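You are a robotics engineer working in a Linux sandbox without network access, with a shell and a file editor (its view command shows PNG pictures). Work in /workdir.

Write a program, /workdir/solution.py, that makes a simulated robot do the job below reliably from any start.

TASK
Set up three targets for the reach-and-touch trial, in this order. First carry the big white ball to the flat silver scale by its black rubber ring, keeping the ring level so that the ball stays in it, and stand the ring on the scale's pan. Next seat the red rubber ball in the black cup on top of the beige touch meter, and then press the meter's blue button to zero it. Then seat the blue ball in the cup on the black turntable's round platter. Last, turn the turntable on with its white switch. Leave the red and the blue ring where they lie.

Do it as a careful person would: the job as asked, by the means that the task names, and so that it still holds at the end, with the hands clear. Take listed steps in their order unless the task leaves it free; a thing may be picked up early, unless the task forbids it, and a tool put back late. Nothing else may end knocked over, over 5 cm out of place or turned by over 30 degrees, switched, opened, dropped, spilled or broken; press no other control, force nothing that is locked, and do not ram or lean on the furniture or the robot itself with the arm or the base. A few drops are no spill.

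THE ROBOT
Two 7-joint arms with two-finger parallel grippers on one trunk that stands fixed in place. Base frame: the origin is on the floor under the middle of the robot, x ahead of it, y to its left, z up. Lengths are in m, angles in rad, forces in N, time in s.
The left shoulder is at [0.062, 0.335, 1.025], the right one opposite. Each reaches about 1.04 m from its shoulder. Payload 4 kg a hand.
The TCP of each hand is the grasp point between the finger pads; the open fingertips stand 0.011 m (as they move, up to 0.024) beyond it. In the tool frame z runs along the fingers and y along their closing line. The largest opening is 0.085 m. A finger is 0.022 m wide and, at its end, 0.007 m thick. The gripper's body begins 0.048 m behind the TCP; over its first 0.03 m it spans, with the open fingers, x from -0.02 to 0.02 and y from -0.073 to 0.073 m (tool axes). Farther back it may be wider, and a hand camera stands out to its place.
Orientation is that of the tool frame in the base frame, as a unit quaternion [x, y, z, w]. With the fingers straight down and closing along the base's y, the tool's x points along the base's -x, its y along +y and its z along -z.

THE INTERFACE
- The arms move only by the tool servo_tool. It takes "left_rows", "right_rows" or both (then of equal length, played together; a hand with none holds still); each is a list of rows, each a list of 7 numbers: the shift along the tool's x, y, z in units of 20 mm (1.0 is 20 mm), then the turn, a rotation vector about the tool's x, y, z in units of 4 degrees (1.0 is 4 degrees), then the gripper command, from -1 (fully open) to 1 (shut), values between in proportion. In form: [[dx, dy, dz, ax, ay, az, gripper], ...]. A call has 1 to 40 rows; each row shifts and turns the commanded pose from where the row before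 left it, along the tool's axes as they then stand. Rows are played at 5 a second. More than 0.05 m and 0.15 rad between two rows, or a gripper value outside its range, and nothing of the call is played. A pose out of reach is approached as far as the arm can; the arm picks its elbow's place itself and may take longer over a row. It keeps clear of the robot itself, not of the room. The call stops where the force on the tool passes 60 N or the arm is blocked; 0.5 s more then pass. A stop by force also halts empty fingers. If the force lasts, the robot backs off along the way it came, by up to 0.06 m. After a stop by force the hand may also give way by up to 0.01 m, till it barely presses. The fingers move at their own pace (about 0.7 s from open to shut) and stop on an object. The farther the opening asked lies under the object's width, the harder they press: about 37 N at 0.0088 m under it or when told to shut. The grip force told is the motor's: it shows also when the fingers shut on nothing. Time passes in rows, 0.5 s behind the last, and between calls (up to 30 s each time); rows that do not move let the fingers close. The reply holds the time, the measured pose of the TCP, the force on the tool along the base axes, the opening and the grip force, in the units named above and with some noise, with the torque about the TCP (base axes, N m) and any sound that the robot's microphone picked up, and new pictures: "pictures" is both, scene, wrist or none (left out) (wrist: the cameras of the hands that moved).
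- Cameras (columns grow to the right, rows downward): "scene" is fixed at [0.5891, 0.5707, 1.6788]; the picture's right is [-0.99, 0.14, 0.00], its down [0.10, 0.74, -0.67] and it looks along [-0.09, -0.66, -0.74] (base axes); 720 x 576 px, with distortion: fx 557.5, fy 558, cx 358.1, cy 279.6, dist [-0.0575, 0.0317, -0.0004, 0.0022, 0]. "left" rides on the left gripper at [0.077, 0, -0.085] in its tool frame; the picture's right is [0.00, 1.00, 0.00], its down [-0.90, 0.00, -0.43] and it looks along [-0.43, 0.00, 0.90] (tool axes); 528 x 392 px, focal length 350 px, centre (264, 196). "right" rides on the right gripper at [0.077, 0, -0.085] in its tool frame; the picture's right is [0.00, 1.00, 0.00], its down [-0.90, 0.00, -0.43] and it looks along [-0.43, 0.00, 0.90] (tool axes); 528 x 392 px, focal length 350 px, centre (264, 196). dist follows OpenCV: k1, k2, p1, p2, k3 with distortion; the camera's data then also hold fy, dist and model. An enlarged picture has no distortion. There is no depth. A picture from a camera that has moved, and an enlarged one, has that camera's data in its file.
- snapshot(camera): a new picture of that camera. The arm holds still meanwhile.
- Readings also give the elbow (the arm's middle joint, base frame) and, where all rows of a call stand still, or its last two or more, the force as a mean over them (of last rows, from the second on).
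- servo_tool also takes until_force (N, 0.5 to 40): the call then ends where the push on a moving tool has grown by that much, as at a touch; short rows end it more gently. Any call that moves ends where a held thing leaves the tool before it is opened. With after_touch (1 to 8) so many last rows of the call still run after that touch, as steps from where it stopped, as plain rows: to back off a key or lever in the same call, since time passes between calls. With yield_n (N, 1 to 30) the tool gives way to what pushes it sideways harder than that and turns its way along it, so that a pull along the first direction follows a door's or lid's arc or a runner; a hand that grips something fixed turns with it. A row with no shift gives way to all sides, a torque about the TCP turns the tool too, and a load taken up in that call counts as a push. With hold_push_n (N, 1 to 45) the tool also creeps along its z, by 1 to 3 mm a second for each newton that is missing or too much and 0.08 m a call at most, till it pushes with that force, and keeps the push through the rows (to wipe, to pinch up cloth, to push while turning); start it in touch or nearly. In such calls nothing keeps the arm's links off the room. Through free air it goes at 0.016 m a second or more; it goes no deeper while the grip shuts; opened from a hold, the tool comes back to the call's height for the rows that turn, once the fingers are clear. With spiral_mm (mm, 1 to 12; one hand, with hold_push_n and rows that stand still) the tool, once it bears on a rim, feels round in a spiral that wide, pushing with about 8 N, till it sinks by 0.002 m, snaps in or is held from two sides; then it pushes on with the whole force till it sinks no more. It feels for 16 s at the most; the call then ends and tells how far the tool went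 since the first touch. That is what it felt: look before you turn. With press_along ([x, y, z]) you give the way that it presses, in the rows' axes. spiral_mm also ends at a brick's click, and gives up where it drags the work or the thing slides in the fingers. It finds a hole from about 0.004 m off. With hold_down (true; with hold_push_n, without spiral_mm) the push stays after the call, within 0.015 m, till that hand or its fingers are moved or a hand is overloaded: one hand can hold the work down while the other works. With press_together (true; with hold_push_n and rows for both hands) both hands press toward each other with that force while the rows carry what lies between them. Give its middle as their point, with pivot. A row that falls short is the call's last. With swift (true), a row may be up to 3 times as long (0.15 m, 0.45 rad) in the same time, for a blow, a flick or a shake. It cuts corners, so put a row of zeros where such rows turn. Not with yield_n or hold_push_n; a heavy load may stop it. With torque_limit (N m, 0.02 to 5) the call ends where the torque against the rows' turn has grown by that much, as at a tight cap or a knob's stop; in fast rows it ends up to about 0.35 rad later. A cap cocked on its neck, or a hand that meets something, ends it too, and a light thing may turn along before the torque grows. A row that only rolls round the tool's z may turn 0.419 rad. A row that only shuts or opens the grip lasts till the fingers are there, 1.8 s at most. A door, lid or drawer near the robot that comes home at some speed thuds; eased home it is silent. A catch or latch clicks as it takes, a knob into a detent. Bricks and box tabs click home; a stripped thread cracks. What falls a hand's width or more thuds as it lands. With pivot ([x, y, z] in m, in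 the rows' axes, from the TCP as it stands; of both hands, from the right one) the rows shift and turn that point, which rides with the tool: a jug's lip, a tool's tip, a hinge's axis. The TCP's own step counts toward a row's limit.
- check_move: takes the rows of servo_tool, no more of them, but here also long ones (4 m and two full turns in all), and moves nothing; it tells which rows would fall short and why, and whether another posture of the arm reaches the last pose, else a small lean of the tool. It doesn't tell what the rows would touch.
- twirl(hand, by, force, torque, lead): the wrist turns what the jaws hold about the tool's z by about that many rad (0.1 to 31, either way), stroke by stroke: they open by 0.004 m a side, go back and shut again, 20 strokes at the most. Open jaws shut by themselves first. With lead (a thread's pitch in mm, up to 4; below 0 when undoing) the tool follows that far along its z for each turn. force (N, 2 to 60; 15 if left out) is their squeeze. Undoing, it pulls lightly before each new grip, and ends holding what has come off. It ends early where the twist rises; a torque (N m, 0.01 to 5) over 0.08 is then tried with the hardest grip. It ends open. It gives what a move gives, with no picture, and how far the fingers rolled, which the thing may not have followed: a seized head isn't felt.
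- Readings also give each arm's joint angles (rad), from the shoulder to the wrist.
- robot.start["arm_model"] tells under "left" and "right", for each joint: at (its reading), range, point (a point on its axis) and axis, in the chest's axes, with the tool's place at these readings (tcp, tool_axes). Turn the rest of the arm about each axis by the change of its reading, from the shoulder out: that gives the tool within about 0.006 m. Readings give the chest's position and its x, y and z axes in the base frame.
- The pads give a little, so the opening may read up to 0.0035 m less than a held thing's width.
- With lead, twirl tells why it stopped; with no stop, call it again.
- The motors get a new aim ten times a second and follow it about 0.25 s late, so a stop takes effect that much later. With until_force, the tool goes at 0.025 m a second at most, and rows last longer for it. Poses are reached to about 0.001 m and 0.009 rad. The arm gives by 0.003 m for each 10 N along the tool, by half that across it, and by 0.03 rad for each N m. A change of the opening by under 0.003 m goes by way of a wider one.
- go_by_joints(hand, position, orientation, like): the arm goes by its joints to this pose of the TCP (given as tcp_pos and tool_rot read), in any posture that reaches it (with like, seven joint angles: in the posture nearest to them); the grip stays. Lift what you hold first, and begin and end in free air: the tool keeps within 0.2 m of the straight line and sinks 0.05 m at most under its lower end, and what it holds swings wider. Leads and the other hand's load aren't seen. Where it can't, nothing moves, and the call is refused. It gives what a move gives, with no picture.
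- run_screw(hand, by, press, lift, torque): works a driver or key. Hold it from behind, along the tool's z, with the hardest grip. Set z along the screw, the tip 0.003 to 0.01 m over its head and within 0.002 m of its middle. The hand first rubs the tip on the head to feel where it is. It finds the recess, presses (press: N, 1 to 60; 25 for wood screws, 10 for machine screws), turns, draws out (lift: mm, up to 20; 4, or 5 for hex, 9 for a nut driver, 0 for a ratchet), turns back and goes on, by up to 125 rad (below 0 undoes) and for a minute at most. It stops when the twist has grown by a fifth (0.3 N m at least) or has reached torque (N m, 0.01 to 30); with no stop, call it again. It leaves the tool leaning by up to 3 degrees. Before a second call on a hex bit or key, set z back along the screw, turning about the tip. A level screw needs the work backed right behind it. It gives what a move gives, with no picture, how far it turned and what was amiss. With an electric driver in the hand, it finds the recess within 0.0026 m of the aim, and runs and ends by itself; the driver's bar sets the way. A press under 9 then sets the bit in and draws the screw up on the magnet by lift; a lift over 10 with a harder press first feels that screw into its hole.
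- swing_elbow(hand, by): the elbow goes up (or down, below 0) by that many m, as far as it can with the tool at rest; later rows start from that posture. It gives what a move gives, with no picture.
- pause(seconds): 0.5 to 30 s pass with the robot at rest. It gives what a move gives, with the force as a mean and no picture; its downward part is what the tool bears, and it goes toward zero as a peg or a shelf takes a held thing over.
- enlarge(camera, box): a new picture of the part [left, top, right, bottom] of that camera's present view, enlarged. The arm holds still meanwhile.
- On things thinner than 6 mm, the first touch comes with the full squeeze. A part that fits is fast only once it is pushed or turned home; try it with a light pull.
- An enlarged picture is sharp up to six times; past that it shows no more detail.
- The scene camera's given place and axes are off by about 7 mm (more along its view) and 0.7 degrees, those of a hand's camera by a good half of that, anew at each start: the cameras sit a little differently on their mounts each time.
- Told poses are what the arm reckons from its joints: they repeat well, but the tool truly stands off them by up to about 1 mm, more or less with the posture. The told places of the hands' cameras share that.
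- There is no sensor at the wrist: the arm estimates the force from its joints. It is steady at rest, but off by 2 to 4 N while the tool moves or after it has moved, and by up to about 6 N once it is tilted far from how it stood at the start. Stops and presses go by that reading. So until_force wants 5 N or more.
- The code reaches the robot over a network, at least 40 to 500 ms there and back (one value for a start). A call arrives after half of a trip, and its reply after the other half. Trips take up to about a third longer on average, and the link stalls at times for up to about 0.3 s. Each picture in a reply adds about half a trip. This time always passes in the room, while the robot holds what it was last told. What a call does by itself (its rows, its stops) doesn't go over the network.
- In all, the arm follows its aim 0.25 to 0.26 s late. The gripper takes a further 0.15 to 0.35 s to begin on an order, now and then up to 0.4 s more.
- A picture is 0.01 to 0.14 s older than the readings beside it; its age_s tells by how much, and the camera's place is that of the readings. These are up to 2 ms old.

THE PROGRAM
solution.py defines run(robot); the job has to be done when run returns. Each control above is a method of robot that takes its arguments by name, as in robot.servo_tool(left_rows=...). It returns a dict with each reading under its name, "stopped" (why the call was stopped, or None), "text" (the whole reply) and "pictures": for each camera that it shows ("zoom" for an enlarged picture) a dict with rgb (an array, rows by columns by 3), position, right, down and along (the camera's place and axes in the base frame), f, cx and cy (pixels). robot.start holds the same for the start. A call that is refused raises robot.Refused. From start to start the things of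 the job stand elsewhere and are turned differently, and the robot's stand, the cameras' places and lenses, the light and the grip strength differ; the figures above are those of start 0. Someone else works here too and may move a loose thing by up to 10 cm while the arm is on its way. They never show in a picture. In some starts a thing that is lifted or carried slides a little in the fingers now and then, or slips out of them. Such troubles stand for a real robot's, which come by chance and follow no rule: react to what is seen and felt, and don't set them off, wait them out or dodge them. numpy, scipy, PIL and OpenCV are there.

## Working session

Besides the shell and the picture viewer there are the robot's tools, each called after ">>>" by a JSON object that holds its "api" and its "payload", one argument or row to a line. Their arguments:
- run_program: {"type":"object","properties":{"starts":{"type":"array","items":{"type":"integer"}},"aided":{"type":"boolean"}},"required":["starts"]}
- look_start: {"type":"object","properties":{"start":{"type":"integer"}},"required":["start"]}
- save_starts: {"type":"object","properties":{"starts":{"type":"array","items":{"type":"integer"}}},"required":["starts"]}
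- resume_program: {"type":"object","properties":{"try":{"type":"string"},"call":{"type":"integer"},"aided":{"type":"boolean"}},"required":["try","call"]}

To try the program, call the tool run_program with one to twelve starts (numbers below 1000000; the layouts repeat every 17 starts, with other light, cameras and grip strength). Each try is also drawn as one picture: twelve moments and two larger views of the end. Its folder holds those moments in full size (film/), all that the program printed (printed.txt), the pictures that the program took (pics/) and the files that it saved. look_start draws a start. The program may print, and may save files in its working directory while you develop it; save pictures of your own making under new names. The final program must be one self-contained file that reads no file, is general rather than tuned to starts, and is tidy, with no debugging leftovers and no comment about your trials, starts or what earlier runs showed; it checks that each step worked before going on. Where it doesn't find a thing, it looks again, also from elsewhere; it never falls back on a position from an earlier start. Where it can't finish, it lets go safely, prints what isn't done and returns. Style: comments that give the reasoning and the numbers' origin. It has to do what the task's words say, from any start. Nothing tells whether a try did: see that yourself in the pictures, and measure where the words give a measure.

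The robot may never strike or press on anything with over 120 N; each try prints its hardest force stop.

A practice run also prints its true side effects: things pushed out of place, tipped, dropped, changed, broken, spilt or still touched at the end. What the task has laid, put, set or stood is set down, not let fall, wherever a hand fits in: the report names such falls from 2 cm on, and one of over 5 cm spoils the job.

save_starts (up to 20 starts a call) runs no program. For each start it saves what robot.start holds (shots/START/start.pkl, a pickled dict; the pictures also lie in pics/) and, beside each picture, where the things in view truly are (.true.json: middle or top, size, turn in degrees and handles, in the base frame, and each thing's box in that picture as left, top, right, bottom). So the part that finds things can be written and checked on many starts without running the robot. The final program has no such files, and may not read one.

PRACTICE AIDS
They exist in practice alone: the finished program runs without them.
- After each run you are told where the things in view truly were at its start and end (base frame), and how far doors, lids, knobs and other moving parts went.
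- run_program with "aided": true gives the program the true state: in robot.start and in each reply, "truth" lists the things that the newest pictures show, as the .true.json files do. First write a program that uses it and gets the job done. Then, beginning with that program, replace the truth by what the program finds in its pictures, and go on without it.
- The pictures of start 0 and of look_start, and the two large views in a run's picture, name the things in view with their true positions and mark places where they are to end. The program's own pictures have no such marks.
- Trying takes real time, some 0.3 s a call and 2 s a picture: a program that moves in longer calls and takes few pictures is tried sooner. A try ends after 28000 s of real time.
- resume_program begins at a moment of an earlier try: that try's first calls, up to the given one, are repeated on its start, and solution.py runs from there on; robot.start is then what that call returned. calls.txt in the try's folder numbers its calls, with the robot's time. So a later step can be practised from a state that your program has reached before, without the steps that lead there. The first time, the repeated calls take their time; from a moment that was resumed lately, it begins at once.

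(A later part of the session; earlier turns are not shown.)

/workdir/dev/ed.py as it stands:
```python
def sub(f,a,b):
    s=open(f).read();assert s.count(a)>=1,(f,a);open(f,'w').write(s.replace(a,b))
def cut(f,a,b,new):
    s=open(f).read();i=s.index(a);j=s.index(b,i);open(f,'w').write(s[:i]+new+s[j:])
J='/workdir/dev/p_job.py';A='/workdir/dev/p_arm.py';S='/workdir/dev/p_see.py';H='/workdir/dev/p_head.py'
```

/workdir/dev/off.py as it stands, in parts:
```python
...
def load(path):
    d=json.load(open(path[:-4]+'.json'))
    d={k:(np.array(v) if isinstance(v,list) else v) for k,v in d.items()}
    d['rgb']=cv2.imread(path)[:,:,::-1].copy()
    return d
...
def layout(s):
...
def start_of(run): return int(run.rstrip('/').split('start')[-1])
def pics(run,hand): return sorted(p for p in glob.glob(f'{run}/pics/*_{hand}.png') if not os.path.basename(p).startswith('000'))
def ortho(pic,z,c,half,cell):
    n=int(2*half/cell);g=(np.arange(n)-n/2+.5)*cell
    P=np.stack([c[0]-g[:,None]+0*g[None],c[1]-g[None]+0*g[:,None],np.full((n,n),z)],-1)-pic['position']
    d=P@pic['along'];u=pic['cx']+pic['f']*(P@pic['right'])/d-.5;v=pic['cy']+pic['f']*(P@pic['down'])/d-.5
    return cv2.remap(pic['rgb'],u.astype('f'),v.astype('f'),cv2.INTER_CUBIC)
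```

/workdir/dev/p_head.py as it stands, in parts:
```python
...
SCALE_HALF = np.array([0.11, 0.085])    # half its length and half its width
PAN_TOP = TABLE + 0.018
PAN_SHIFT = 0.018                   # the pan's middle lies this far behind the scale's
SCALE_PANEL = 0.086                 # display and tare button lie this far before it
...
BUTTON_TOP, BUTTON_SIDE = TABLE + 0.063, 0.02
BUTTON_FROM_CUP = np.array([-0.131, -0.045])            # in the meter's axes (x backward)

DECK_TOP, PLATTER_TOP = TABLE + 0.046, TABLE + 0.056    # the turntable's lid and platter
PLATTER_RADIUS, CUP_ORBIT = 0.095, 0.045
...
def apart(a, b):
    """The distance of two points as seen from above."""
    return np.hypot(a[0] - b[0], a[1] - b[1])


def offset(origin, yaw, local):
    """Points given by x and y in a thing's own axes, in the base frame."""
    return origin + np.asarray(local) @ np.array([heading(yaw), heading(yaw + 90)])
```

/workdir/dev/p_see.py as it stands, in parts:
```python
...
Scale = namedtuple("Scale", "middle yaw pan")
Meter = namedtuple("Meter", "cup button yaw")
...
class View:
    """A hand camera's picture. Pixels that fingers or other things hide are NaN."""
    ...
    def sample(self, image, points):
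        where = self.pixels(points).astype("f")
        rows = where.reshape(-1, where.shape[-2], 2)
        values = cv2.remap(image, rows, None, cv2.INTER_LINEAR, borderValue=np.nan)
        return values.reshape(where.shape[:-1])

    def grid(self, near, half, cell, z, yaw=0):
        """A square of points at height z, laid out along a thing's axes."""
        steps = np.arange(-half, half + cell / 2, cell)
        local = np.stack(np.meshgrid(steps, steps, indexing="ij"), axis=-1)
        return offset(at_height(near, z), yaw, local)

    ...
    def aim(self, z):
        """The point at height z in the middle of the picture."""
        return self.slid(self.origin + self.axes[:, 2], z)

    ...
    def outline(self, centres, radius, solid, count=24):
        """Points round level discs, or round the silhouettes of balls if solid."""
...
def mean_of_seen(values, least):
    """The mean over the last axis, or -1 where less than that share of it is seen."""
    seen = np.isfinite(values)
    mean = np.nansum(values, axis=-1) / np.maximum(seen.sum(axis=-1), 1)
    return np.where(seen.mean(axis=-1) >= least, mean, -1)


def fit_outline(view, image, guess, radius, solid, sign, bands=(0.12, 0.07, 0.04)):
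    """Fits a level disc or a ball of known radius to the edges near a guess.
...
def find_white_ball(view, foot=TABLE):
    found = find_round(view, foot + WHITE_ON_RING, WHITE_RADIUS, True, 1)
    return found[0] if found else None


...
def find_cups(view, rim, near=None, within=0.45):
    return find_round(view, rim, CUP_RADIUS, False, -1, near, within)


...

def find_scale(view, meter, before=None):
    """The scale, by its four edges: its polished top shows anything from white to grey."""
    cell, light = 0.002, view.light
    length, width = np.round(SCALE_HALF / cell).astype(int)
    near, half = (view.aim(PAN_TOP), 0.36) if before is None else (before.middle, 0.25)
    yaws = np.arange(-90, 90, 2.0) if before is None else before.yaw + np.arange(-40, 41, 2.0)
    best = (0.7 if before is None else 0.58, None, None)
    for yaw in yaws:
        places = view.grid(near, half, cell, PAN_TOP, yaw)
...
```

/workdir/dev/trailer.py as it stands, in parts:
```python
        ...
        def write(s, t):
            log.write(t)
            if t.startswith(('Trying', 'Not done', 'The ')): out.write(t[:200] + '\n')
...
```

View /workdir/dev/v.png

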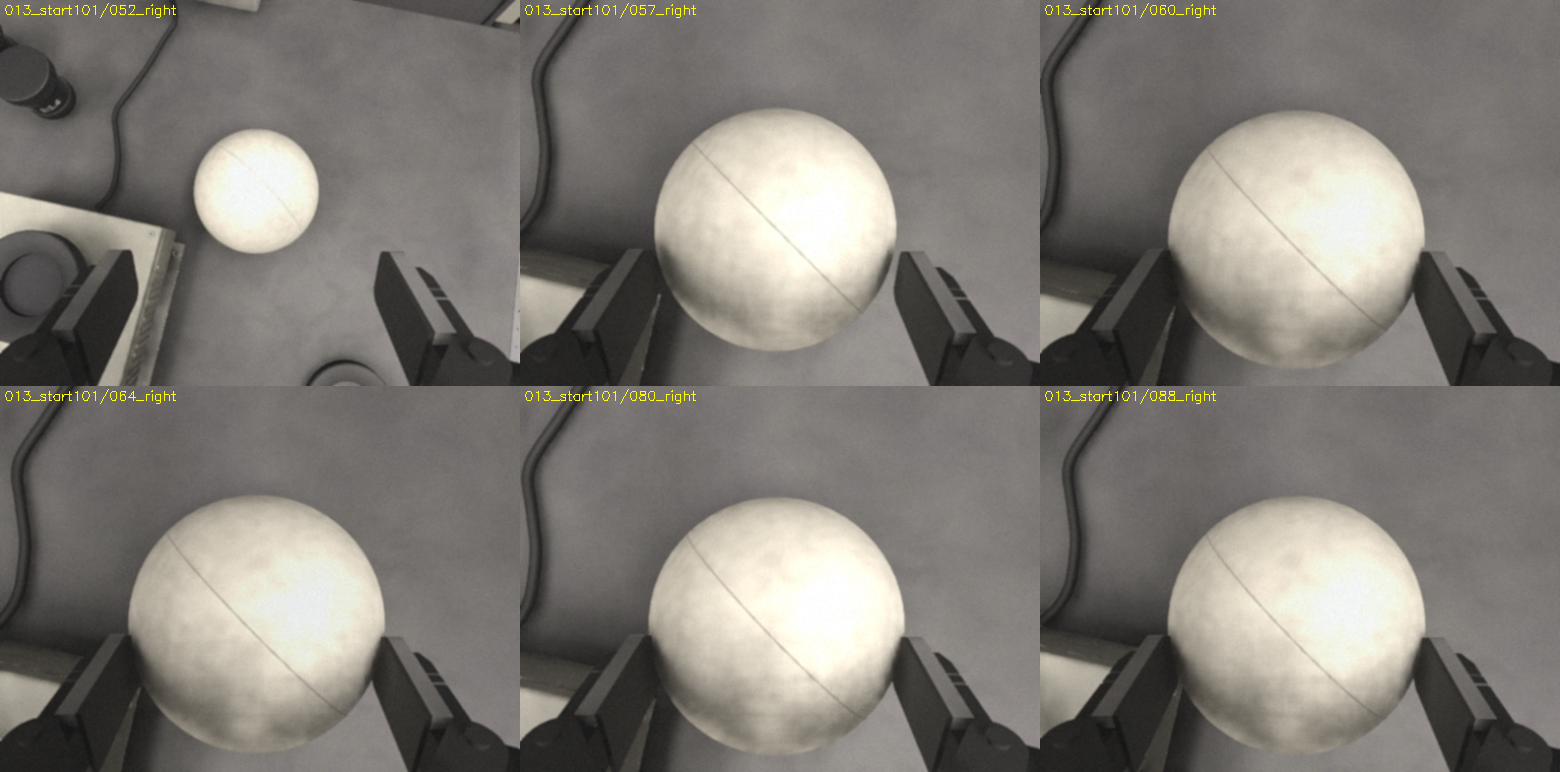

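```bash
cd /workdir && for r in runs/010_start1{02,03,04,06,07,08,09,10,11,12}; do echo == $r; grep -h "^CUP\|^PRESS\|^PUSH\|^ONPAN\|^SWITCH" $r/log.txt | cut -c1-130; grep -h "^DOWN" $r/log.txt | tail -2 | tr '\n' ' '; echo; grep -h "^SCALE" $r/log.txt | sed 's/SCALE (//;s/np.float32(//;s/,.*//' | cut -c1-4 | tr '\n' ' '; grep -h "^CHECK" $r/log.txt; grep -h "truth bench" $r/log.txt; done
```

```text
== runs/010_start102
ONPAN 0.8888888888888888 [0.0028 0.004  0.0095] [0.0031 0.0061 0.0615]
CUP [ 0.811  -0.0631  0.925 ] [ 0.8099 -0.0688  0.925 ] 64 [-0.0018 -0.0008  0.0147] 0.8333333333333334
PRESS True [ 0.0001 -0.0003 -0.0047]
CUP [0.8301 0.151  0.922 ] [0.8279 0.1497 0.922 ] 64 [-0.0025 -0.005   0.0055] 0.7777777777777778
SWITCH [0.6834 0.2779 0.896 ] [0.6778 0.275  0.896 ]
PUSH True [0.0294 0.0001 0.0014]
DOWN True [ 0.001   0.0002 -0.0042] DOWN True [0.0007 0.0006 0.0067] 
0.7 0.7 0.84 0.81 0.71 0.71 0.80 CHECK every row is in reach
== runs/010_start103
ONPAN 0.8888888888888888 [0.0053 0.0014 0.0033] [0.0039 0.0041 0.0553]
CUP [ 0.7637 -0.0133  0.925 ] [ 0.7604 -0.0197  0.925 ] 68 [ 0.0007 -0.0008  0.0114] 0.8529411764705882
PRESS True [ 0.      0.0009 -0.0048]
CUP [0.7795 0.2003 0.922 ] [0.7792 0.1975 0.922 ] 72 [-0.0088 -0.0024  0.0119] 0.8333333333333334
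SWITCH [0.632  0.3259 0.896 ] [0.6323 0.3239 0.896 ]
PUSH True [ 0.025  -0.0005  0.0007]
DOWN True [-0.0011 -0.001  -0.0011] DOWN True [ 0.0002 -0.0005 -0.0035] 
0.7 0.7 0.86 0.90 0.74 0.75 0.82 CHECK every row is in reach
== runs/010_start104
ONPAN 0.9583333333333334 [-0.003   0.0004  0.0035] [-0.0011  0.0012  0.0555]
CUP [ 0.7102 -0.119   0.925 ] [ 0.709  -0.1206  0.925 ] 72 [-0.0075  0.      0.0118] 0.8852459016393442
PRESS True [ 0.0008  0.0001 -0.0056]
CUP [0.7243 0.0901 0.922 ] [0.7243 0.091  0.922 ] 72 [0.0014 0.0038 0.0074] 0.828125
SWITCH [0.5769 0.2167 0.896 ] [0.5759 0.2158 0.896 ]
PUSH True [ 0.0314 -0.0002  0.0014]
DOWN True [-0.0002 -0.0005 -0.0028] DOWN True [0.0003 0.0007 0.0045] 
0.7 0.7 0.84 0.86 0.76 0.75 0.81 CHECK every row is in reach
== runs/010_start106
ONPAN 0.9444444444444444 [0.0007 0.0027 0.002 ] [-0.0016  0.0028  0.054 ]
CUP [ 0.7575 -0.0666  0.925 ] [ 0.7611 -0.0693  0.925 ] 72 [-0.0012  0.0001  0.011 ] 0.8490566037735849
PRESS True [-0.0003  0.0003 -0.0042]
CUP [0.7738 0.1461 0.922 ] [0.7755 0.1454 0.922 ] 72 [ 0.0013 -0.0013  0.0087] 0.8472222222222222
SWITCH [0.6261 0.2718 0.896 ] [0.6265 0.2706 0.896 ]
PUSH True [0.0308 0.0005 0.0013]
DOWN True [ 0.001   0.0003 -0.0014] DOWN True [0.001  0.0001 0.0025] 
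0.7 0.70 0.88 0.85 0.67 0.68 0.80 CHECK every row is in reach
== runs/010_start107
ONPAN 0.9583333333333334 [-0.002  -0.0001  0.0009] [-0.0041  0.0001  0.0529]
CUP [ 0.7088 -0.0167  0.925 ] [ 0.7107 -0.0192  0.925 ] 72 [-0.0008 -0.0003  0.013 ] 0.8636363636363636
PRESS True [-0.     -0.0001 -0.0049]
CUP [0.7249 0.1944 0.922 ] [0.7234 0.1945 0.922 ] 72 [-0.0068  0.0018  0.0117] 0.8055555555555556
SWITCH [0.5773 0.3204 0.896 ] [0.5764 0.318  0.896 ]
PUSH True [ 0.0315 -0.0003  0.0019]
DOWN True [ 0.0011 -0.0003 -0.0034] DOWN True [ 0.0006  0.0004 -0.0012] 
0.7 0.7 0.85 0.86 0.90 0.76 0.76 0.82 CHECK every row is in reach
== runs/010_start108
ONPAN 0.9583333333333334 [ 0.0002 -0.0018 -0.0087] [ 0.0006 -0.0019  0.0433]
CUP [ 0.8052 -0.0156  0.925 ] [ 0.8115 -0.0193  0.925 ] 60 [-0.0018 -0.0002  0.014 ] 0.8169014084507042
PRESS True [-0.      0.0002 -0.005 ]
CUP [0.821  0.1953 0.922 ] [0.8232 0.1972 0.922 ] 68 [-0.0032 -0.0012  0.0175] 0.7083333333333334
SWITCH [0.6744 0.3205 0.896 ] [0.6764 0.321  0.896 ]
PUSH True [ 0.0306 -0.0001  0.0005]
DOWN True [ 0.0001  0.0002 -0.0039] DOWN True [-0.0001  0.0003 -0.007 ] 
0.7 0.7 0.77 0.84 0.66 0.69 0.74 CHECK every row is in reach
== runs/010_start109
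ONPAN 0.8888888888888888 [-0.0009 -0.0033  0.0021] [-0.0049 -0.0054  0.0541]
CUP [ 0.7612 -0.0714  0.925 ] [ 0.7615 -0.0699  0.925 ] 72 [-0.0017  0.0001  0.0123] 0.8548387096774194
PRESS True [-0.     -0.0003 -0.0049]
CUP [0.777  0.1425 0.922 ] [0.7766 0.1423 0.922 ] 72 [-0.0015  0.0015  0.0128] 0.7222222222222222
SWITCH [0.6302 0.2687 0.896 ] [0.6289 0.2672 0.896 ]
PUSH True [0.0285 0.0004 0.0014]
DOWN True [ 0.0003  0.0002 -0.0019] DOWN True [-0.0003  0.0002 -0.0012] 
0.7 0.7 0.88 0.86 0.69 0.72 0.83 CHECK every row is in reach
== runs/010_start110
ONPAN 0.875 [0.0038 0.009  0.0078] [0.0048 0.0091 0.0598]
CUP [ 0.7595 -0.0609  0.925 ] [ 0.7588 -0.0695  0.925 ] 72 [-0.0006 -0.0008  0.0129] 0.8852459016393442
PRESS True [-0.0002  0.0009 -0.0054]
CUP [0.7765 0.1529 0.922 ] [0.7783 0.1531 0.922 ] 72 [ 0.0026 -0.0091  0.0044] 0.8275862068965517
SWITCH [0.6288 0.2789 0.896 ] [0.6275 0.2777 0.896 ]
PUSH True [0.0309 0.0012 0.0014]
DOWN True [-0.0003  0.0004 -0.0032] DOWN True [ 0.0012 -0.0008  0.0076] 
0.7 0.7 0.83 0.89 0.70 0.72 0.79 CHECK every row is in reach
== runs/010_start111
ONPAN 0.9027777777777778 [-0.0024 -0.0038 -0.0008] [-0.0028 -0.003   0.0512]
CUP [ 0.7159 -0.024   0.925 ] [ 0.7123 -0.0209  0.925 ] 72 [-0.0007  0.0005  0.0114] 0.8571428571428571
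PRESS True [ 0.0007 -0.0001 -0.0036]
CUP [0.7275 0.1912 0.922 ] [0.7268 0.191  0.922 ] 72 [-0.0015  0.0043  0.0131] 0.7014925373134329
SWITCH [0.5794 0.3165 0.896 ] [0.5801 0.316  0.896 ]
PUSH True [0.0273 0.0001 0.001 ]
DOWN True [-0.0003 -0.0004 -0.0005] DOWN True [-0.0002  0.0001 -0.0021] 
0.7 0.7 0.85 0.89 0.78 0.79 0.83 CHECK every row is in reach
== runs/010_start112
ONPAN 0.9305555555555556 [ 0.0031 -0.0004 -0.0043] [ 0.0006 -0.      0.0477]
CUP [ 0.8041 -0.0577  0.925 ] [ 0.8117 -0.0717  0.925 ] 64 [-0.0003  0.0013  0.0116] 0.9019607843137255
PRESS True [-0.0003  0.0002 -0.0061]
CUP [0.8232 0.1461 0.922 ] [0.8244 0.1451 0.922 ] 64 [-0.0037  0.0003  0.0165] 0.7916666666666666
SWITCH [0.6769 0.272  0.896 ] [0.6769 0.2695 0.896 ]
PUSH True [ 0.0306 -0.0003  0.0014]
DOWN True [ 0.0016  0.0008 -0.0018] DOWN True [ 0.0015  0.     -0.0058] 
0.7 0.72 0.87 0.82 0.67 0.73 0.79 CHECK every row is in reach
```

```bash
cd /workdir && for r in runs/010_*; do grep -h "^CAL" $r/log.txt | tail -1; done; cat dev/t9.py; nproc
cat > dev/t11.py <<'EOF'
import sys;sys.path.insert(0,'dev')
from off import *
ims=[]
for run in sorted(glob.glob('runs/010*')):
    s=start_of(run);L=layout(s)
    for p in (pics(run,'right')[1],pics(run,'left')[1]):
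        ims.append(ortho(load(p),0.868,L['pan']-[0.018,0,0],0.13,0.001))
ims=[np.hstack(ims[i:i+6]) for i in range(0,24,6)]
cv2.imwrite('dev/v.png',np.vstack(ims)[:,:,::-1])
EOF
python dev/t11.py
```

```text
CAL [ 0.7097 -0.2699  0.9018] [ 0.001   0.0001 -0.0021  0.0011 -0.001   0.0004]
CAL [ 0.7601 -0.3185  0.901 ] [-0.0001 -0.0051 -0.0029  0.0019  0.0047 -0.0005]
CAL [ 0.7096 -0.27    0.902 ] [ 0.0005  0.0006 -0.001   0.0016 -0.      0.0002]
CAL [ 0.6584 -0.3704  0.9024] [ 0.0019  0.0021  0.0011  0.      0.0013 -0.0001]
CAL [ 0.7103 -0.3194  0.9026] [-0.0035  0.0005  0.0038 -0.0005 -0.0018 -0.0002]
CAL [ 0.6601 -0.2702  0.9021] [ 0.0019 -0.0008  0.0004  0.0019  0.0013  0.0004]
CAL [ 0.7609 -0.2694  0.9014] [ 0.0015  0.0005 -0.0035  0.0001  0.0024 -0.0003]
CAL [ 0.7109 -0.3206  0.9021] [ 0.0003 -0.0016  0.0018 -0.0001  0.0001 -0.    ]
CAL [ 0.7083 -0.3193  0.9018] [ 0.0044  0.0006  0.0001 -0.0022  0.0023  0.0004]
CAL [ 0.6614 -0.2714  0.9024] [-0.0013  0.0011  0.0037 -0.0031 -0.0014  0.0001]
CAL [ 0.7603 -0.3219  0.9028] [-0.0038 -0.0008  0.0074 -0.0023  0.0001 -0.0005]
import sys,time,warnings;sys.path.insert(0,'dev')
from off import *
src=''.join(open(f'dev/p_{n}.py').read() for n in('head','see','arm','job'))
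src=src.replace("    best = (0.6, None, None)","    best = (0.0, None, None)").replace("        if score.max() > best[0]:","        far=np.linalg.norm(places-DBG['true'],axis=-1)>0.02;DBG['other']=max(DBG.get('other',(0,)),(round(float(score[far].max()),2),tuple(places[far][score[far].argmax()].round(3)[:2].tolist()),float(yaw)))\n        if score.max() > best[0]:").replace(";print('SCALE',best)","")
exec(src)
for run,p,yaw,z in [('009_start4','017_left',None,0),('009_start4','039_left',65,.046),('009_start4','042_left',65,.02),('009_start4','049_left',65,-1)]+[(f'007_start{s}',p,y,z) for s,y in((9,80),(13,80),(27,60)) for p,z in(('025_left',.02),)]+[('007_start9','022_left',None,0)]:
    s=start_of(run);L=layout(s)
    P=pics('runs/'+run,'left');bal=np.median(load(P[0])['rgb'][:240].reshape(-1,3),axis=0).astype('f')+4
    v=View(load(f'runs/{run}/pics/{p}.png'),bal,np.zeros(6))
    if yaw and z>0: v.hide([*hand_spheres(ring_pose(L['pan']+z*UP,yaw)),[*(L['pan']+(z+.052)*UP),.058]])
    elif yaw: v.hide([[*(L['pan']+.052*UP),.058]])
    DBG.clear();DBG['true']=L['pan']-[.018,0,0]
    sc=find_scale(v,Meter(L['seat'],L['button'],0),Scale(DBG['true'],0,L['pan']))
    print(run,p,(sc.pan-L['pan']).round(3),sc.yaw,DBG['scale'],DBG['other'],DBG['true'])
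for run in ['runs/006_start0']+sorted(glob.glob('runs/007*')):
    s=start_of(run);L=layout(s)
    for h in('left','right'):
        if h=='right' and s in(2,5,15,23): continue
        P=pics(run,h);bal=np.median(load(P[0])['rgb'][:240].reshape(-1,3),axis=0).astype('f')+4
        for p in P[:2]:
            v=View(load(p),bal,np.zeros(6));DBG.clear();DBG['true']=L['pan']-[.018,0,0]
            sc=find_scale(v,None);print(s,os.path.basename(p)[:5],round(float(DBG['scale']),2),DBG['other'][:2],end=' | ')
    print()
2
```

View /workdir/dev/v.png

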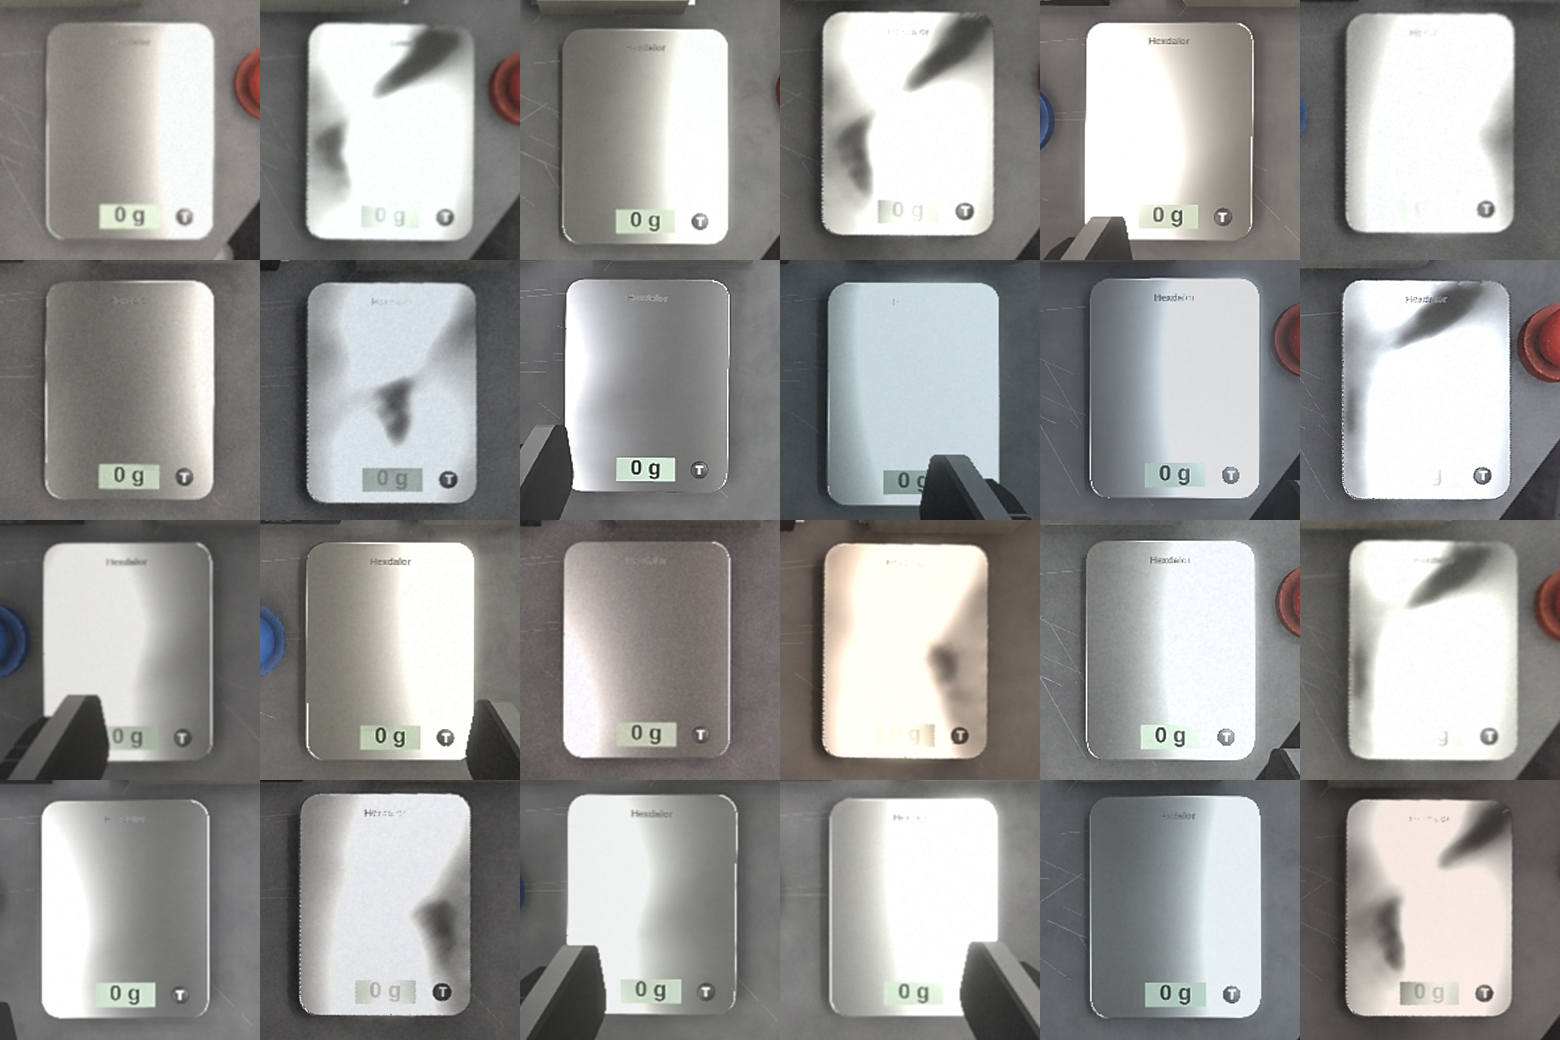

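```bash
cd /workdir && grep -ho '"name": "\(touch meter\|turntable\|roll timer\|bench scale tare button\|touch probe\)"[^}]*' shots/*/pics/*.true.json | tr -d '\n ' | sed 's/"name"/\n/g' | sort -u -t, -k1,1 | cut -c1-200; python - <<'EOF'
import json,glob
seen=set()
for f in glob.glob('/workdir/shots/0/pics/*.true.json')+glob.glob('/workdir/shots/17/pics/*.true.json'):
    for t in json.load(open(f))['things']:
        if t['name'] not in seen: seen.add(t['name']); print(t['name'],t.get('centre',t.get('top')),t.get('size'),t.get('foot_top_z'))
EOF
cat > /tmp/e.py <<'EOF'
exec(open('/workdir/dev/ed.py').read())
s=open(S).read()
s=s[:s.index('def find_scale(')]+'''def scale_outlines(view, near, half, yaws):
    """Where four edges frame a smooth top of the scale's size: score, middle and yaw.

    Edges are the only sure sign, as the polished top shows anything from white to grey.
    """
    cell, light = 0.002, view.light
    length, width = np.round(SCALE_HALF / cell).astype(int)
    for yaw in yaws:
        places = view.grid(near, half, cell, PAN_TOP, yaw)
        flat = view.sample(light, places)
        steps = [np.abs(np.gradient(flat, axis=axis)) for axis in (0, 1)]
        sides = []
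        for axis, reach, span in ((0, length, width), (1, width, length)):
            # The share of a side, less its rounded corners, that shows an edge running the
            # right way. The less of it is seen, the nearer that share is taken to a half.
            edges = np.clip((steps[axis] - steps[1 - axis]) / 0.04, 0, 1)
            side = (2 * span - 15, 1) if axis == 0 else (1, 2 * span - 15)
            share = ((cv2.blur(np.nan_to_num(edges), side) + 0.1)
                     / (cv2.blur(np.isfinite(edges).astype("f"), side) + 0.2))
            # The camera's error along its view changes sizes by up to 3 %: a cell a side.
            share = np.max([np.roll(share, slack, axis) - 0.05 * abs(slack)
                            for slack in (-1, 0, 1)], axis=0)
            sides += [np.roll(share, shift, axis) for shift in (-reach, reach)]
        # Within them the top is smooth, and on the whole no darker than the table.
        inner = (2 * width - 15, 2 * length - 15)
        rough = cv2.blur(np.nan_to_num(np.maximum(*steps) > 0.1).astype("f"), inner)
        seen = cv2.blur(np.isfinite(flat).astype("f"), inner)
        level = cv2.blur(np.nan_to_num(flat), inner)
        score = 0.75 * np.mean(sides, axis=0) + 0.25 * np.min(sides, axis=0) - rough
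        score[(seen < 0.4) | (level < -0.2)] = 0
        score[:length] = score[-length:] = score[:, :width] = score[:, -width:] = 0
        peaks = (score > 0.58) & (score == cv2.dilate(score, np.ones((15, 15))))
        for value, middle in zip(score[peaks], places[peaks]):
            yield value, middle, yaw


def shows_tare_button(view, near):
    """Whether a dark disc of the tare button's size lies within 6 mm of this place."""
    places, light = view.grid(near, 0.006, 0.001, PAN_TOP), view.light
    inside, outside = (view.sample(light, view.outline(places, TARE_RADIUS + side, False))
                       for side in (-0.0025, 0.004))
    DBG['tare']=mean_of_seen(np.clip((outside - inside) / 0.2, -1, 1), 0.8).max()
    return mean_of_seen(np.clip((outside - inside) / 0.2, -1, 1), 0.8).max() > 0.7


def find_scale(view, meter, before=None):
    """The scale, anywhere in the picture or near where it was before.

    At first sight its tare button has to bear the outline out, and tells where the front is.
    """
    if meter is None:                                   # its top has much the same outline
        return None
    meter_middle = offset(meter.cup, meter.yaw, METER_FROM_CUP)
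    if before is None:
        outlines = scale_outlines(view, view.aim(PAN_TOP), 0.36, np.arange(-90, 90, 2.0))
    else:
        outlines = scale_outlines(view, before.middle, 0.25, before.yaw + np.arange(-40, 41, 2))
    for score, middle, yaw in sorted(outlines, key=lambda outline: -outline[0]):
        if apart(middle, meter_middle) < 0.13:
            continue
        for facing in (yaw, yaw + 180):
            if before or shows_tare_button(view, offset(middle, facing, TARE_FROM_SCALE)):
                DBG['scale']=score;print('SCALE',score,middle,facing,DBG.get('tare'))
                return Scale(middle, facing, offset(middle, facing, PAN_FROM_SCALE))
    return None


DBG={}
'''
open(S,'w').write(s)
cut(H,'PAN_SHIFT =','\nCUP_RADIUS','''PAN_FROM_SCALE = np.array([0.018, 0])   # in a device's own axes, x runs from front to back
TARE_FROM_SCALE, TARE_RADIUS = np.array([-0.086, -0.055]), 0.009
''')
sub(H,'''BUTTON_FROM_CUP = np.array([-0.131, -0.045])            # in the meter's axes (x backward)''','''BUTTON_FROM_CUP = np.array([-0.131, -0.045])
METER_FROM_CUP, METER_HALF = np.array([-0.055, 0]), np.array([0.105, 0.072])''')
EOF
python /tmp/e.py
cat > dev/t9.py <<'EOF'
import sys,time,warnings;sys.path.insert(0,'dev')
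from off import *
src=''.join(open(f'dev/p_{n}.py').read() for n in('head','see','arm','job'))
exec(src.replace(";print('SCALE',score,middle,facing,DBG.get('tare'))",""))
for run in sys.argv[1:]:
    s=start_of(run);L=layout(s);true=L['pan']-[.018,0,0];M=Meter(L['seat'],L['button'],0)
    print(s,end=': ')
    for h in('left','right'):
        P=pics(run,h);bal=np.median(load(P[0])['rgb'][:240].reshape(-1,3),axis=0).astype('f')+4
        for p in P[:2] if s!=105 else P[:5]:
            v=View(load(p),bal,np.zeros(6));DBG.clear();t=time.time()
            sc=find_scale(v,M)
            print(os.path.basename(p)[:5],sc and (((sc.pan-L['pan'])[:2]*1000).round().tolist(),float(sc.yaw),round(float(DBG['scale']),2)),'tare',np.round(DBG.get('tare',-9),2),end=' | ')
    print(flush=True)
EOF
(python dev/t9.py runs/010_start10[1-6] > /tmp/a.txt & python dev/t9.py runs/010_start10[7-9] runs/010_start11* > /tmp/b.txt; wait); cat /tmp/a.txt /tmp/b.txt
```

```text
:"benchscaletarebutton","centre":[0.434,-0.158,0.869],"handles":[[0.434,-0.158,0.871]],"moves":"slides","axis":[0.0,0.0,-1.0],"now":-0.0,"shut_open":[0.0,0.002],"box":[12,167,29,182]
:"touchprobe","centre":[0.51,0.414,0.86],"size":[0.222,0.024,0.021],"yaw":-90.0,"tilt":0,"foot_top_z":[0.85,0.871],"box":[368,178,528,198]
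rubber ball ring [0.76, -0.32, 0.857] [0.079, 0.079, 0.014] [0.85, 0.864]
bench scale pan [0.538, -0.103, 0.868] [0.146, 0.14] None
red ball [0.57, -0.28, 0.88] [0.06, 0.06, 0.06] [0.85, 0.91]
touch meter seat [0.81, -0.07, 0.917] [0.048, 0.048] None
zero button [0.679, -0.115, 0.909] None None
blue ball [0.53, 0.18, 0.878] [0.056, 0.056, 0.056] [0.85, 0.906]
turntable cup [0.825, 0.145, 0.914] [0.048, 0.048] None
turntable switch [0.672, 0.27, 0.905] None None
speed dial [0.678, 0.12, 0.91] None None
bench scale [0.52, -0.103, 0.859] [0.17, 0.22, 0.018] [0.85, 0.868]
bench scale tare button [0.434, -0.158, 0.869] None None
101: 003_l None tare -9 | 017_l ([-5.0, -0.0], 0.0, 0.77) tare 1.0 | 006_r None tare -1.0 | 008_r ([0.0, -1.0], 0.0, 0.88) tare 1.0 | 
102: 003_l None tare -9 | 018_l ([7.0, 1.0], 0.0, 0.82) tare 1.0 | 006_r None tare -1.0 | 008_r ([-6.0, 4.0], 0.0, 0.86) tare 1.0 | 
103: 003_l None tare 0.05 | 017_l ([8.0, -2.0], 0.0, 0.91) tare 1.0 | 006_r None tare -9 | 008_r ([0.0, 1.0], 0.0, 0.87) tare 0.98 | 
104: 003_l None tare -9 | 018_l ([-1.0, -2.0], 0.0, 0.86) tare 1.0 | 006_r None tare -1.0 | 009_r ([2.0, 1.0], 0.0, 0.85) tare 1.0 | 
105: 003_l None tare 0.03 | 012_l None tare 0.0 | 018_l None tare -1.0 | 023_l None tare -9 | 032_l None tare 0.05 | 006_r None tare -9 | 008_r ([4.0, 3.0], 0.0, 0.66) tare 0.75 | 015_r None tare -9 | 020_r None tare -9 | 025_r None tare 0.03 | 
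106: 003_l None tare -9 | 017_l ([-0.0, 2.0], 0.0, 0.85) tare 1.0 | 006_r None tare -0.01 | 008_r None tare 0.04 | 
107: 003_l None tare 0.01 | 012_l None tare 0.07 | 006_r None tare -9 | 008_r ([0.0, -0.0], 0.0, 0.85) tare 0.99 | 
108: 003_l None tare 0.02 | 017_l ([-0.0, 5.0], 0.0, 0.87) tare 1.0 | 006_r None tare -9 | 008_r None tare 0.28 | 
109: 003_l None tare -9 | 018_l ([-1.0, -3.0], 0.0, 0.86) tare 1.0 | 006_r None tare 0.08 | 008_r None tare 0.11 | 
110: 003_l None tare 0.13 | 017_l ([6.0, 6.0], 0.0, 0.89) tare 1.0 | 006_r None tare -9 | 008_r None tare 0.01 | 
111: 003_l None tare 0.26 | 012_l None tare 0.07 | 006_r None tare -9 | 008_r ([7.0, -2.0], -2.0, 0.85) tare 0.76 | 
112: 003_l None tare -9 | 017_l ([2.0, 2.0], 0.0, 0.82) tare 1.0 | 006_r None tare -1.0 | 008_r ([3.0, -5.0], 0.0, 0.87) tare 1.0 | 
```

```bash
cd /workdir && cat > dev/t12.py <<'EOF'
import sys,time,warnings,pickle;sys.path.insert(0,'dev')
from off import *
src=''.join(open(f'dev/p_{n}.py').read() for n in('head','see','arm','job'))
exec(src.replace('score > 0.58','score > 0.5'))
for run in sys.argv[1:]:
    s=start_of(run);L=layout(s);true=L['pan']-[.018,0,0]
    for h in('left','right'):
        P=pics(run,h);bal=np.median(load(P[0])['rgb'][:240].reshape(-1,3),axis=0).astype('f')+4
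        for p in P[:2] if s!=105 else P[:5]:
            v=View(load(p),bal,np.zeros(6));light=v.light
            det=np.abs(light-cv2.GaussianBlur(light,(0,0),2))
            O=sorted(scale_outlines(v,v.aim(PAN_TOP),0.36,np.arange(-90,90,2.)),key=lambda o:-o[0])
            O=[o for o in O if apart(o[1],L['seat']-[.055,0,0])>0.13]
            def ev(m,y):
                g=v.grid(offset(m,y,TARE_FROM_SCALE),0.009,0.001,PAN_TOP,y).reshape(-1,3)
                d=offset(m,y,np.stack(np.meshgrid(np.linspace(-.008,.008,15)-.086,np.linspace(-.015,.02,30)),-1).reshape(-1,2))
                i=v.grid(offset(m,y,[0.01,0]),0.055,0.003,PAN_TOP,y).reshape(-1,3)
                shows_tare_button(v,offset(m,y,TARE_FROM_SCALE))
                return [round(float(mean_of_seen(v.sample(det,x),0.8)),3) for x in(g,d,i)]+[round(float(DBG['tare']),2)]
            T=[o for o in O if apart(o[1],true)<0.014 and abs(o[2])<5][:1]
            W=[(round(float(o[0]),2),ev(o[1],o[2]+k),(o[1]-true)[:2].round(2).tolist(),o[2]+k) for o in O if apart(o[1],true)>0.02 for k in(0,180)]
            W=[w for w in W if w[1][0]>0.012 and w[1][1]>0.006]
            if T or W: print(s,os.path.basename(p)[:5],[(round(float(o[0]),2),ev(o[1],o[2]),ev(o[1],o[2]+180)[:2]) for o in T],'W',W[:2],flush=True)
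EOF
(python dev/t12.py runs/010_start10[1-6] > /tmp/a.txt & python dev/t12.py runs/010_start10[7-9] runs/010_start11* > /tmp/b.txt; wait); cat /tmp/a.txt /tmp/b.txt | sed 's/np.float64//g'
```

```text
101 017_l [(0.77, [0.101, 0.018, 0.008, 1.0], [0.001, 0.02])] W []
101 006_r [(0.65, [-1.0, -1.0, -1.0, -1.0], [-1.0, -1.0])] W []
101 008_r [(0.88, [0.087, 0.081, 0.004, 1.0], [0.004, 0.012])] W [(0.54, [0.02, 0.026, 0.003, 0.6], [0.03, 0.0], (180.0)), (0.52, [0.015, 0.069, -1.0, 0.14], [0.25, 0.29], (-2.0))]
102 018_l [(0.82, [0.125, 0.019, 0.009, 1.0], [0.003, 0.01])] W []
102 006_r [(0.73, [0.126, 0.136, -1.0, 0.64], [-1.0, 0.037])] W []
102 008_r [(0.86, [0.113, 0.113, 0.002, 1.0], [0.004, 0.021])] W []
103 003_l [(0.68, [-1.0, -1.0, 0.005, -1.0], [0.006, 0.021])] W [(0.56, [0.026, 0.007, -1.0, 0.21], [-0.03, 0.21], (94.0)), (0.56, [0.023, 0.007, -1.0, 0.14], [-0.03, 0.21], (92.0))]
103 017_l [(0.91, [0.118, 0.003, 0.002, 1.0], [0.003, 0.005])] W []
103 008_r [(0.87, [0.118, -1.0, 0.001, 0.98], [0.0, 0.039])] W [(0.52, [0.049, 0.023, 0.001, 0.33], [0.03, 0.0], (180.0)), (0.52, [0.033, 0.036, 0.001, 0.36], [0.03, -0.0], (178.0))]
104 003_l [] W [(0.51, [0.029, 0.052, -1.0, 0.33], [0.5, 0.31], (-90.0)), (0.5, [0.035, 0.059, -1.0, 0.15], [0.5, 0.32], (-86.0))]
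104 018_l [(0.86, [0.179, 0.044, 0.009, 1.0], [0.005, 0.007])] W [(0.58, [0.053, 0.06, 0.009, 0.62], [0.03, -0.0], (178.0)), (0.57, [0.059, 0.061, 0.009, 0.55], [0.03, -0.0], (180.0))]
104 006_r [(0.63, [-1.0, -1.0, -1.0, -1.0], [-1.0, -1.0])] W [(0.63, [0.013, 0.011, -1.0, 0.41], [0.03, 0.02], (92.0)), (0.62, [0.027, 0.01, -1.0, 0.4], [0.04, 0.02], (88.0))]
104 009_r [(0.85, [0.129, 0.12, 0.006, 1.0], [0.007, 0.012])] W [(0.58, [0.013, 0.058, -1.0, 0.29], [0.27, 0.22], (-90.0)), (0.57, [0.015, 0.052, 0.006, 0.33], [0.03, 0.0], (178.0))]
105 003_l [] W [(0.59, [0.013, 0.014, -1.0, 0.03], [0.03, 0.2], (90.0)), (0.58, [0.015, 0.013, -1.0, 0.03], [0.03, 0.2], (92.0))]
105 012_l [(0.83, [-1.0, -1.0, -1.0, -1.0], [0.004, 0.002])] W []
105 018_l [] W [(0.55, [0.028, 0.082, -1.0, 0.63], [0.25, 0.67], (0.0)), (0.53, [0.013, 0.009, -1.0, -0.15], [0.02, 0.18], (174.0))]
105 023_l [] W [(0.53, [0.063, 0.051, -1.0, 0.26], [0.2, 0.69], (176.0)), (0.53, [0.045, 0.053, -1.0, 0.27], [0.2, 0.68], (178.0))]
105 032_l [] W [(0.57, [0.014, 0.01, -1.0, 0.05], [0.03, 0.2], (92.0)), (0.53, [0.014, 0.01, 0.026, 0.04], [0.04, 0.2], (84.0))]
105 008_r [(0.66, [0.111, 0.198, 0.002, 0.75], [0.002, 0.022])] W [(0.62, [0.026, 0.087, 0.002, 0.26], [0.02, 0.0], (0.0)), (0.62, [0.052, 0.041, 0.002, 0.23], [0.02, 0.0], (180.0))]
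105 020_r [] W [(0.52, [0.084, 0.038, -1.0, 0.46], [0.09, -0.56], (258.0)), (0.51, [0.084, 0.056, -1.0, 0.47], [0.08, -0.56], (256.0))]
105 025_r [(0.7, [-1.0, -1.0, 0.002, -1.0], [0.002, 0.024])] W []
106 003_l [] W [(0.5, [0.072, 0.048, -1.0, 0.25], [0.44, 0.56], (-2.0)), (0.5, [0.086, 0.046, -1.0, 0.46], [0.44, 0.56], (0.0))]
106 017_l [(0.85, [0.154, 0.006, 0.006, 1.0], [0.003, 0.048])] W []
106 006_r [(0.71, [-1.0, -1.0, 0.002, -1.0], [0.002, 0.02])] W []
106 008_r [(0.88, [-1.0, 0.133, 0.002, -1.0], [0.002, 0.033])] W [(0.54, [0.035, 0.029, 0.002, 0.63], [0.04, -0.0], (182.0)), (0.53, [0.035, 0.038, 0.001, 0.63], [0.04, -0.0], (180.0))]
107 003_l [(0.68, [-1.0, -1.0, -1.0, -1.0], [0.004, 0.014])] W [(0.52, [0.082, 0.007, -1.0, 0.21], [0.08, 0.2], (94.0)), (0.51, [0.02, 0.019, -1.0, 0.09], [0.05, 0.2], (98.0))]
107 012_l [(0.87, [-1.0, 0.144, 0.003, -1.0], [0.004, 0.045])] W [(0.51, [0.111, 0.022, 0.052, 0.43], [0.21, 0.16], (-90.0)), (0.51, [0.058, 0.048, 0.053, 0.51], [0.21, 0.16], (90.0))]
107 008_r [(0.85, [0.108, -1.0, -1.0, 0.99], [0.002, 0.038])] W []
108 003_l [(0.64, [-1.0, 0.12, -1.0, -1.0], [0.001, -1.0])] W []
108 017_l [(0.87, [0.177, 0.006, 0.004, 1.0], [0.002, 0.003])] W [(0.52, [0.071, 0.022, -1.0, 0.51], [0.23, 0.23], (90.0)), (0.51, [0.071, 0.026, -1.0, 0.51], [0.22, 0.22], (92.0))]
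108 008_r [(0.86, [0.098, 0.124, 0.006, 0.42], [0.005, 0.017])] W [(0.59, [0.014, 0.016, 0.006, 0.28], [0.04, 0.0], (178.0)), (0.54, [0.022, 0.018, 0.006, 0.38], [0.03, 0.0], (182.0))]
109 003_l [] W [(0.52, [0.047, 0.029, -1.0, -0.17], [0.45, 0.55], (-2.0)), (0.51, [0.057, 0.028, -1.0, 0.13], [0.45, 0.55], (0.0))]
109 018_l [(0.86, [0.112, 0.008, 0.005, 1.0], [0.001, 0.031])] W []
109 006_r [(0.7, [-1.0, -1.0, 0.005, -1.0], [-1.0, 0.018])] W [(0.54, [0.057, 0.01, -1.0, 0.6], [-0.03, -0.17], (180.0)), (0.53, [0.052, 0.009, -1.0, 0.61], [-0.03, -0.17], (178.0))]
109 008_r [(0.88, [-1.0, 0.144, 0.004, -1.0], [0.006, 0.035])] W [(0.52, [0.029, 0.032, 0.004, 0.66], [0.03, -0.0], (180.0)), (0.5, [0.046, 0.064, 0.004, 0.65], [0.03, -0.0], (182.0))]
110 003_l [(0.63, [-1.0, -1.0, -1.0, -1.0], [0.005, -1.0])] W [(0.64, [0.013, 0.008, -1.0, 0.27], [0.03, -0.01], (-90.0))]
110 017_l [(0.89, [0.216, 0.032, 0.005, 1.0], [0.004, 0.017])] W [(0.51, [0.029, 0.068, 0.005, 0.4], [0.04, 0.0], (178.0))]
110 008_r [(0.86, [0.095, 0.114, 0.002, 0.27], [0.002, 0.011])] W [(0.57, [0.017, 0.016, 0.002, 0.41], [0.04, 0.0], (180.0)), (0.53, [0.033, 0.018, 0.002, 0.39], [0.03, 0.01], (182.0))]
111 003_l [(0.64, [-1.0, -1.0, -1.0, -1.0], [0.003, 0.02])] W []
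111 012_l [(0.88, [-1.0, -1.0, 0.002, -1.0], [0.002, 0.008])] W []
111 008_r [(0.85, [0.102, -1.0, 0.002, 0.76], [0.001, 0.03])] W [(0.56, [0.026, 0.039, 0.002, 0.45], [0.04, -0.0], (178.0)), (0.55, [0.05, 0.043, 0.002, 0.44], [0.04, -0.0], (180.0))]
112 017_l [(0.82, [0.151, 0.029, 0.008, 1.0], [0.004, 0.008])] W [(0.52, [0.045, 0.021, 0.009, 0.75], [0.04, 0.0], (180.0)), (0.52, [0.031, 0.021, 0.008, 0.64], [0.04, -0.0], (178.0))]
112 006_r [(0.73, [0.114, 0.154, -1.0, 0.68], [-1.0, 0.026])] W []
112 008_r [(0.87, [0.136, 0.15, 0.003, 1.0], [0.004, 0.018])] W [(0.6, [0.026, 0.04, 0.003, 0.52], [0.04, -0.0], (180.0)), (0.57, [0.033, 0.041, 0.003, 0.52], [0.04, -0.01], (182.0))]
```

```bash
cd /workdir && cat > dev/t13.py <<'EOF'
import sys,time,warnings,pickle;sys.path.insert(0,'dev')
from off import *
exec(''.join(open(f'dev/p_{n}.py').read() for n in('head','see','arm','job')))
for run in sorted(glob.glob('runs/010*')):
    s=start_of(run);L=layout(s)
    P=pics(run,'right');d=load(P[0]);bal=np.median(d['rgb'][:240].reshape(-1,3),axis=0).astype('f')+4
    v=View(d,bal,np.zeros(6));b=find_white_ball(v)
    P=pics(run,'left');e=load(P[0]);bal=np.median(e['rgb'][:240].reshape(-1,3),axis=0).astype('f')+4
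    w=View(e,bal,np.zeros(6));c,_=fit_outline(w,w.light,L['platter'],PLATTER_RADIUS,False,1)
    print(s,d['f'],d['position'],None if b is None else (b-L['white']).round(4),e['f'],(c-L['platter']).round(4),{k:d[k] for k in d if k not in('rgb','position','right','down','along','f','cx','cy')} if s==105 else '')
EOF
python dev/t13.py
```

```text
101 350.4 [ 0.6588 -0.2007  1.3284] [-0.0016  0.0001 -0.0007] 350.4 [ 0.0001 -0.0026 -0.003 ] 
102 350.4 [ 0.6603 -0.1985  1.3283] [-0.0057  0.0045 -0.0047] 350.4 [0.002  0.006  0.0113] 
103 350.4 [ 0.6598 -0.2002  1.328 ] [-0.0019  0.0008 -0.0009] 350.4 [0.0045 0.0054 0.0022] 
104 350.4 [ 0.6594 -0.2007  1.3288] [-0.0014  0.0023  0.0039] 350.4 [-0.0013 -0.0044  0.0055] 
105 350.4 [ 0.6601 -0.1994  1.326 ] [ 0.001   0.0036 -0.0138] 350.4 [-0.0029  0.0009  0.0103] {'age_s': 0.026}
106 350.4 [ 0.6607 -0.1994  1.3283] [ 0.001  -0.0034  0.0053] 350.4 [-0.0016  0.0015  0.0032] 
107 350.4 [ 0.6592 -0.1996  1.3292] [-0.0009  0.0028  0.0014] 350.4 [-0.0001 -0.0003  0.0005] 
108 350.4 [ 0.66   -0.1996  1.3286] [ 0.0004  0.0042 -0.0037] 350.4 [-0.0013  0.001  -0.0051] 
109 350.4 [ 0.6607 -0.2     1.3286] [-0.0008 -0.0002  0.0029] 350.4 [ 0.002  -0.0029  0.0027] 
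110 350.4 [ 0.6597 -0.1994  1.3287] [0.0006 0.0056 0.0011] 350.4 [-0.0004  0.0079  0.0093] 
111 350.4 [ 0.6605 -0.2     1.3284] [ 0.0035 -0.0027  0.0066] 350.4 [ 0.0022 -0.0038  0.0012] 
112 350.4 [ 0.6602 -0.2006  1.3289] [ 0.0023 -0.0045  0.0078] 350.4 [ 0.0001  0.001  -0.0027] 
```

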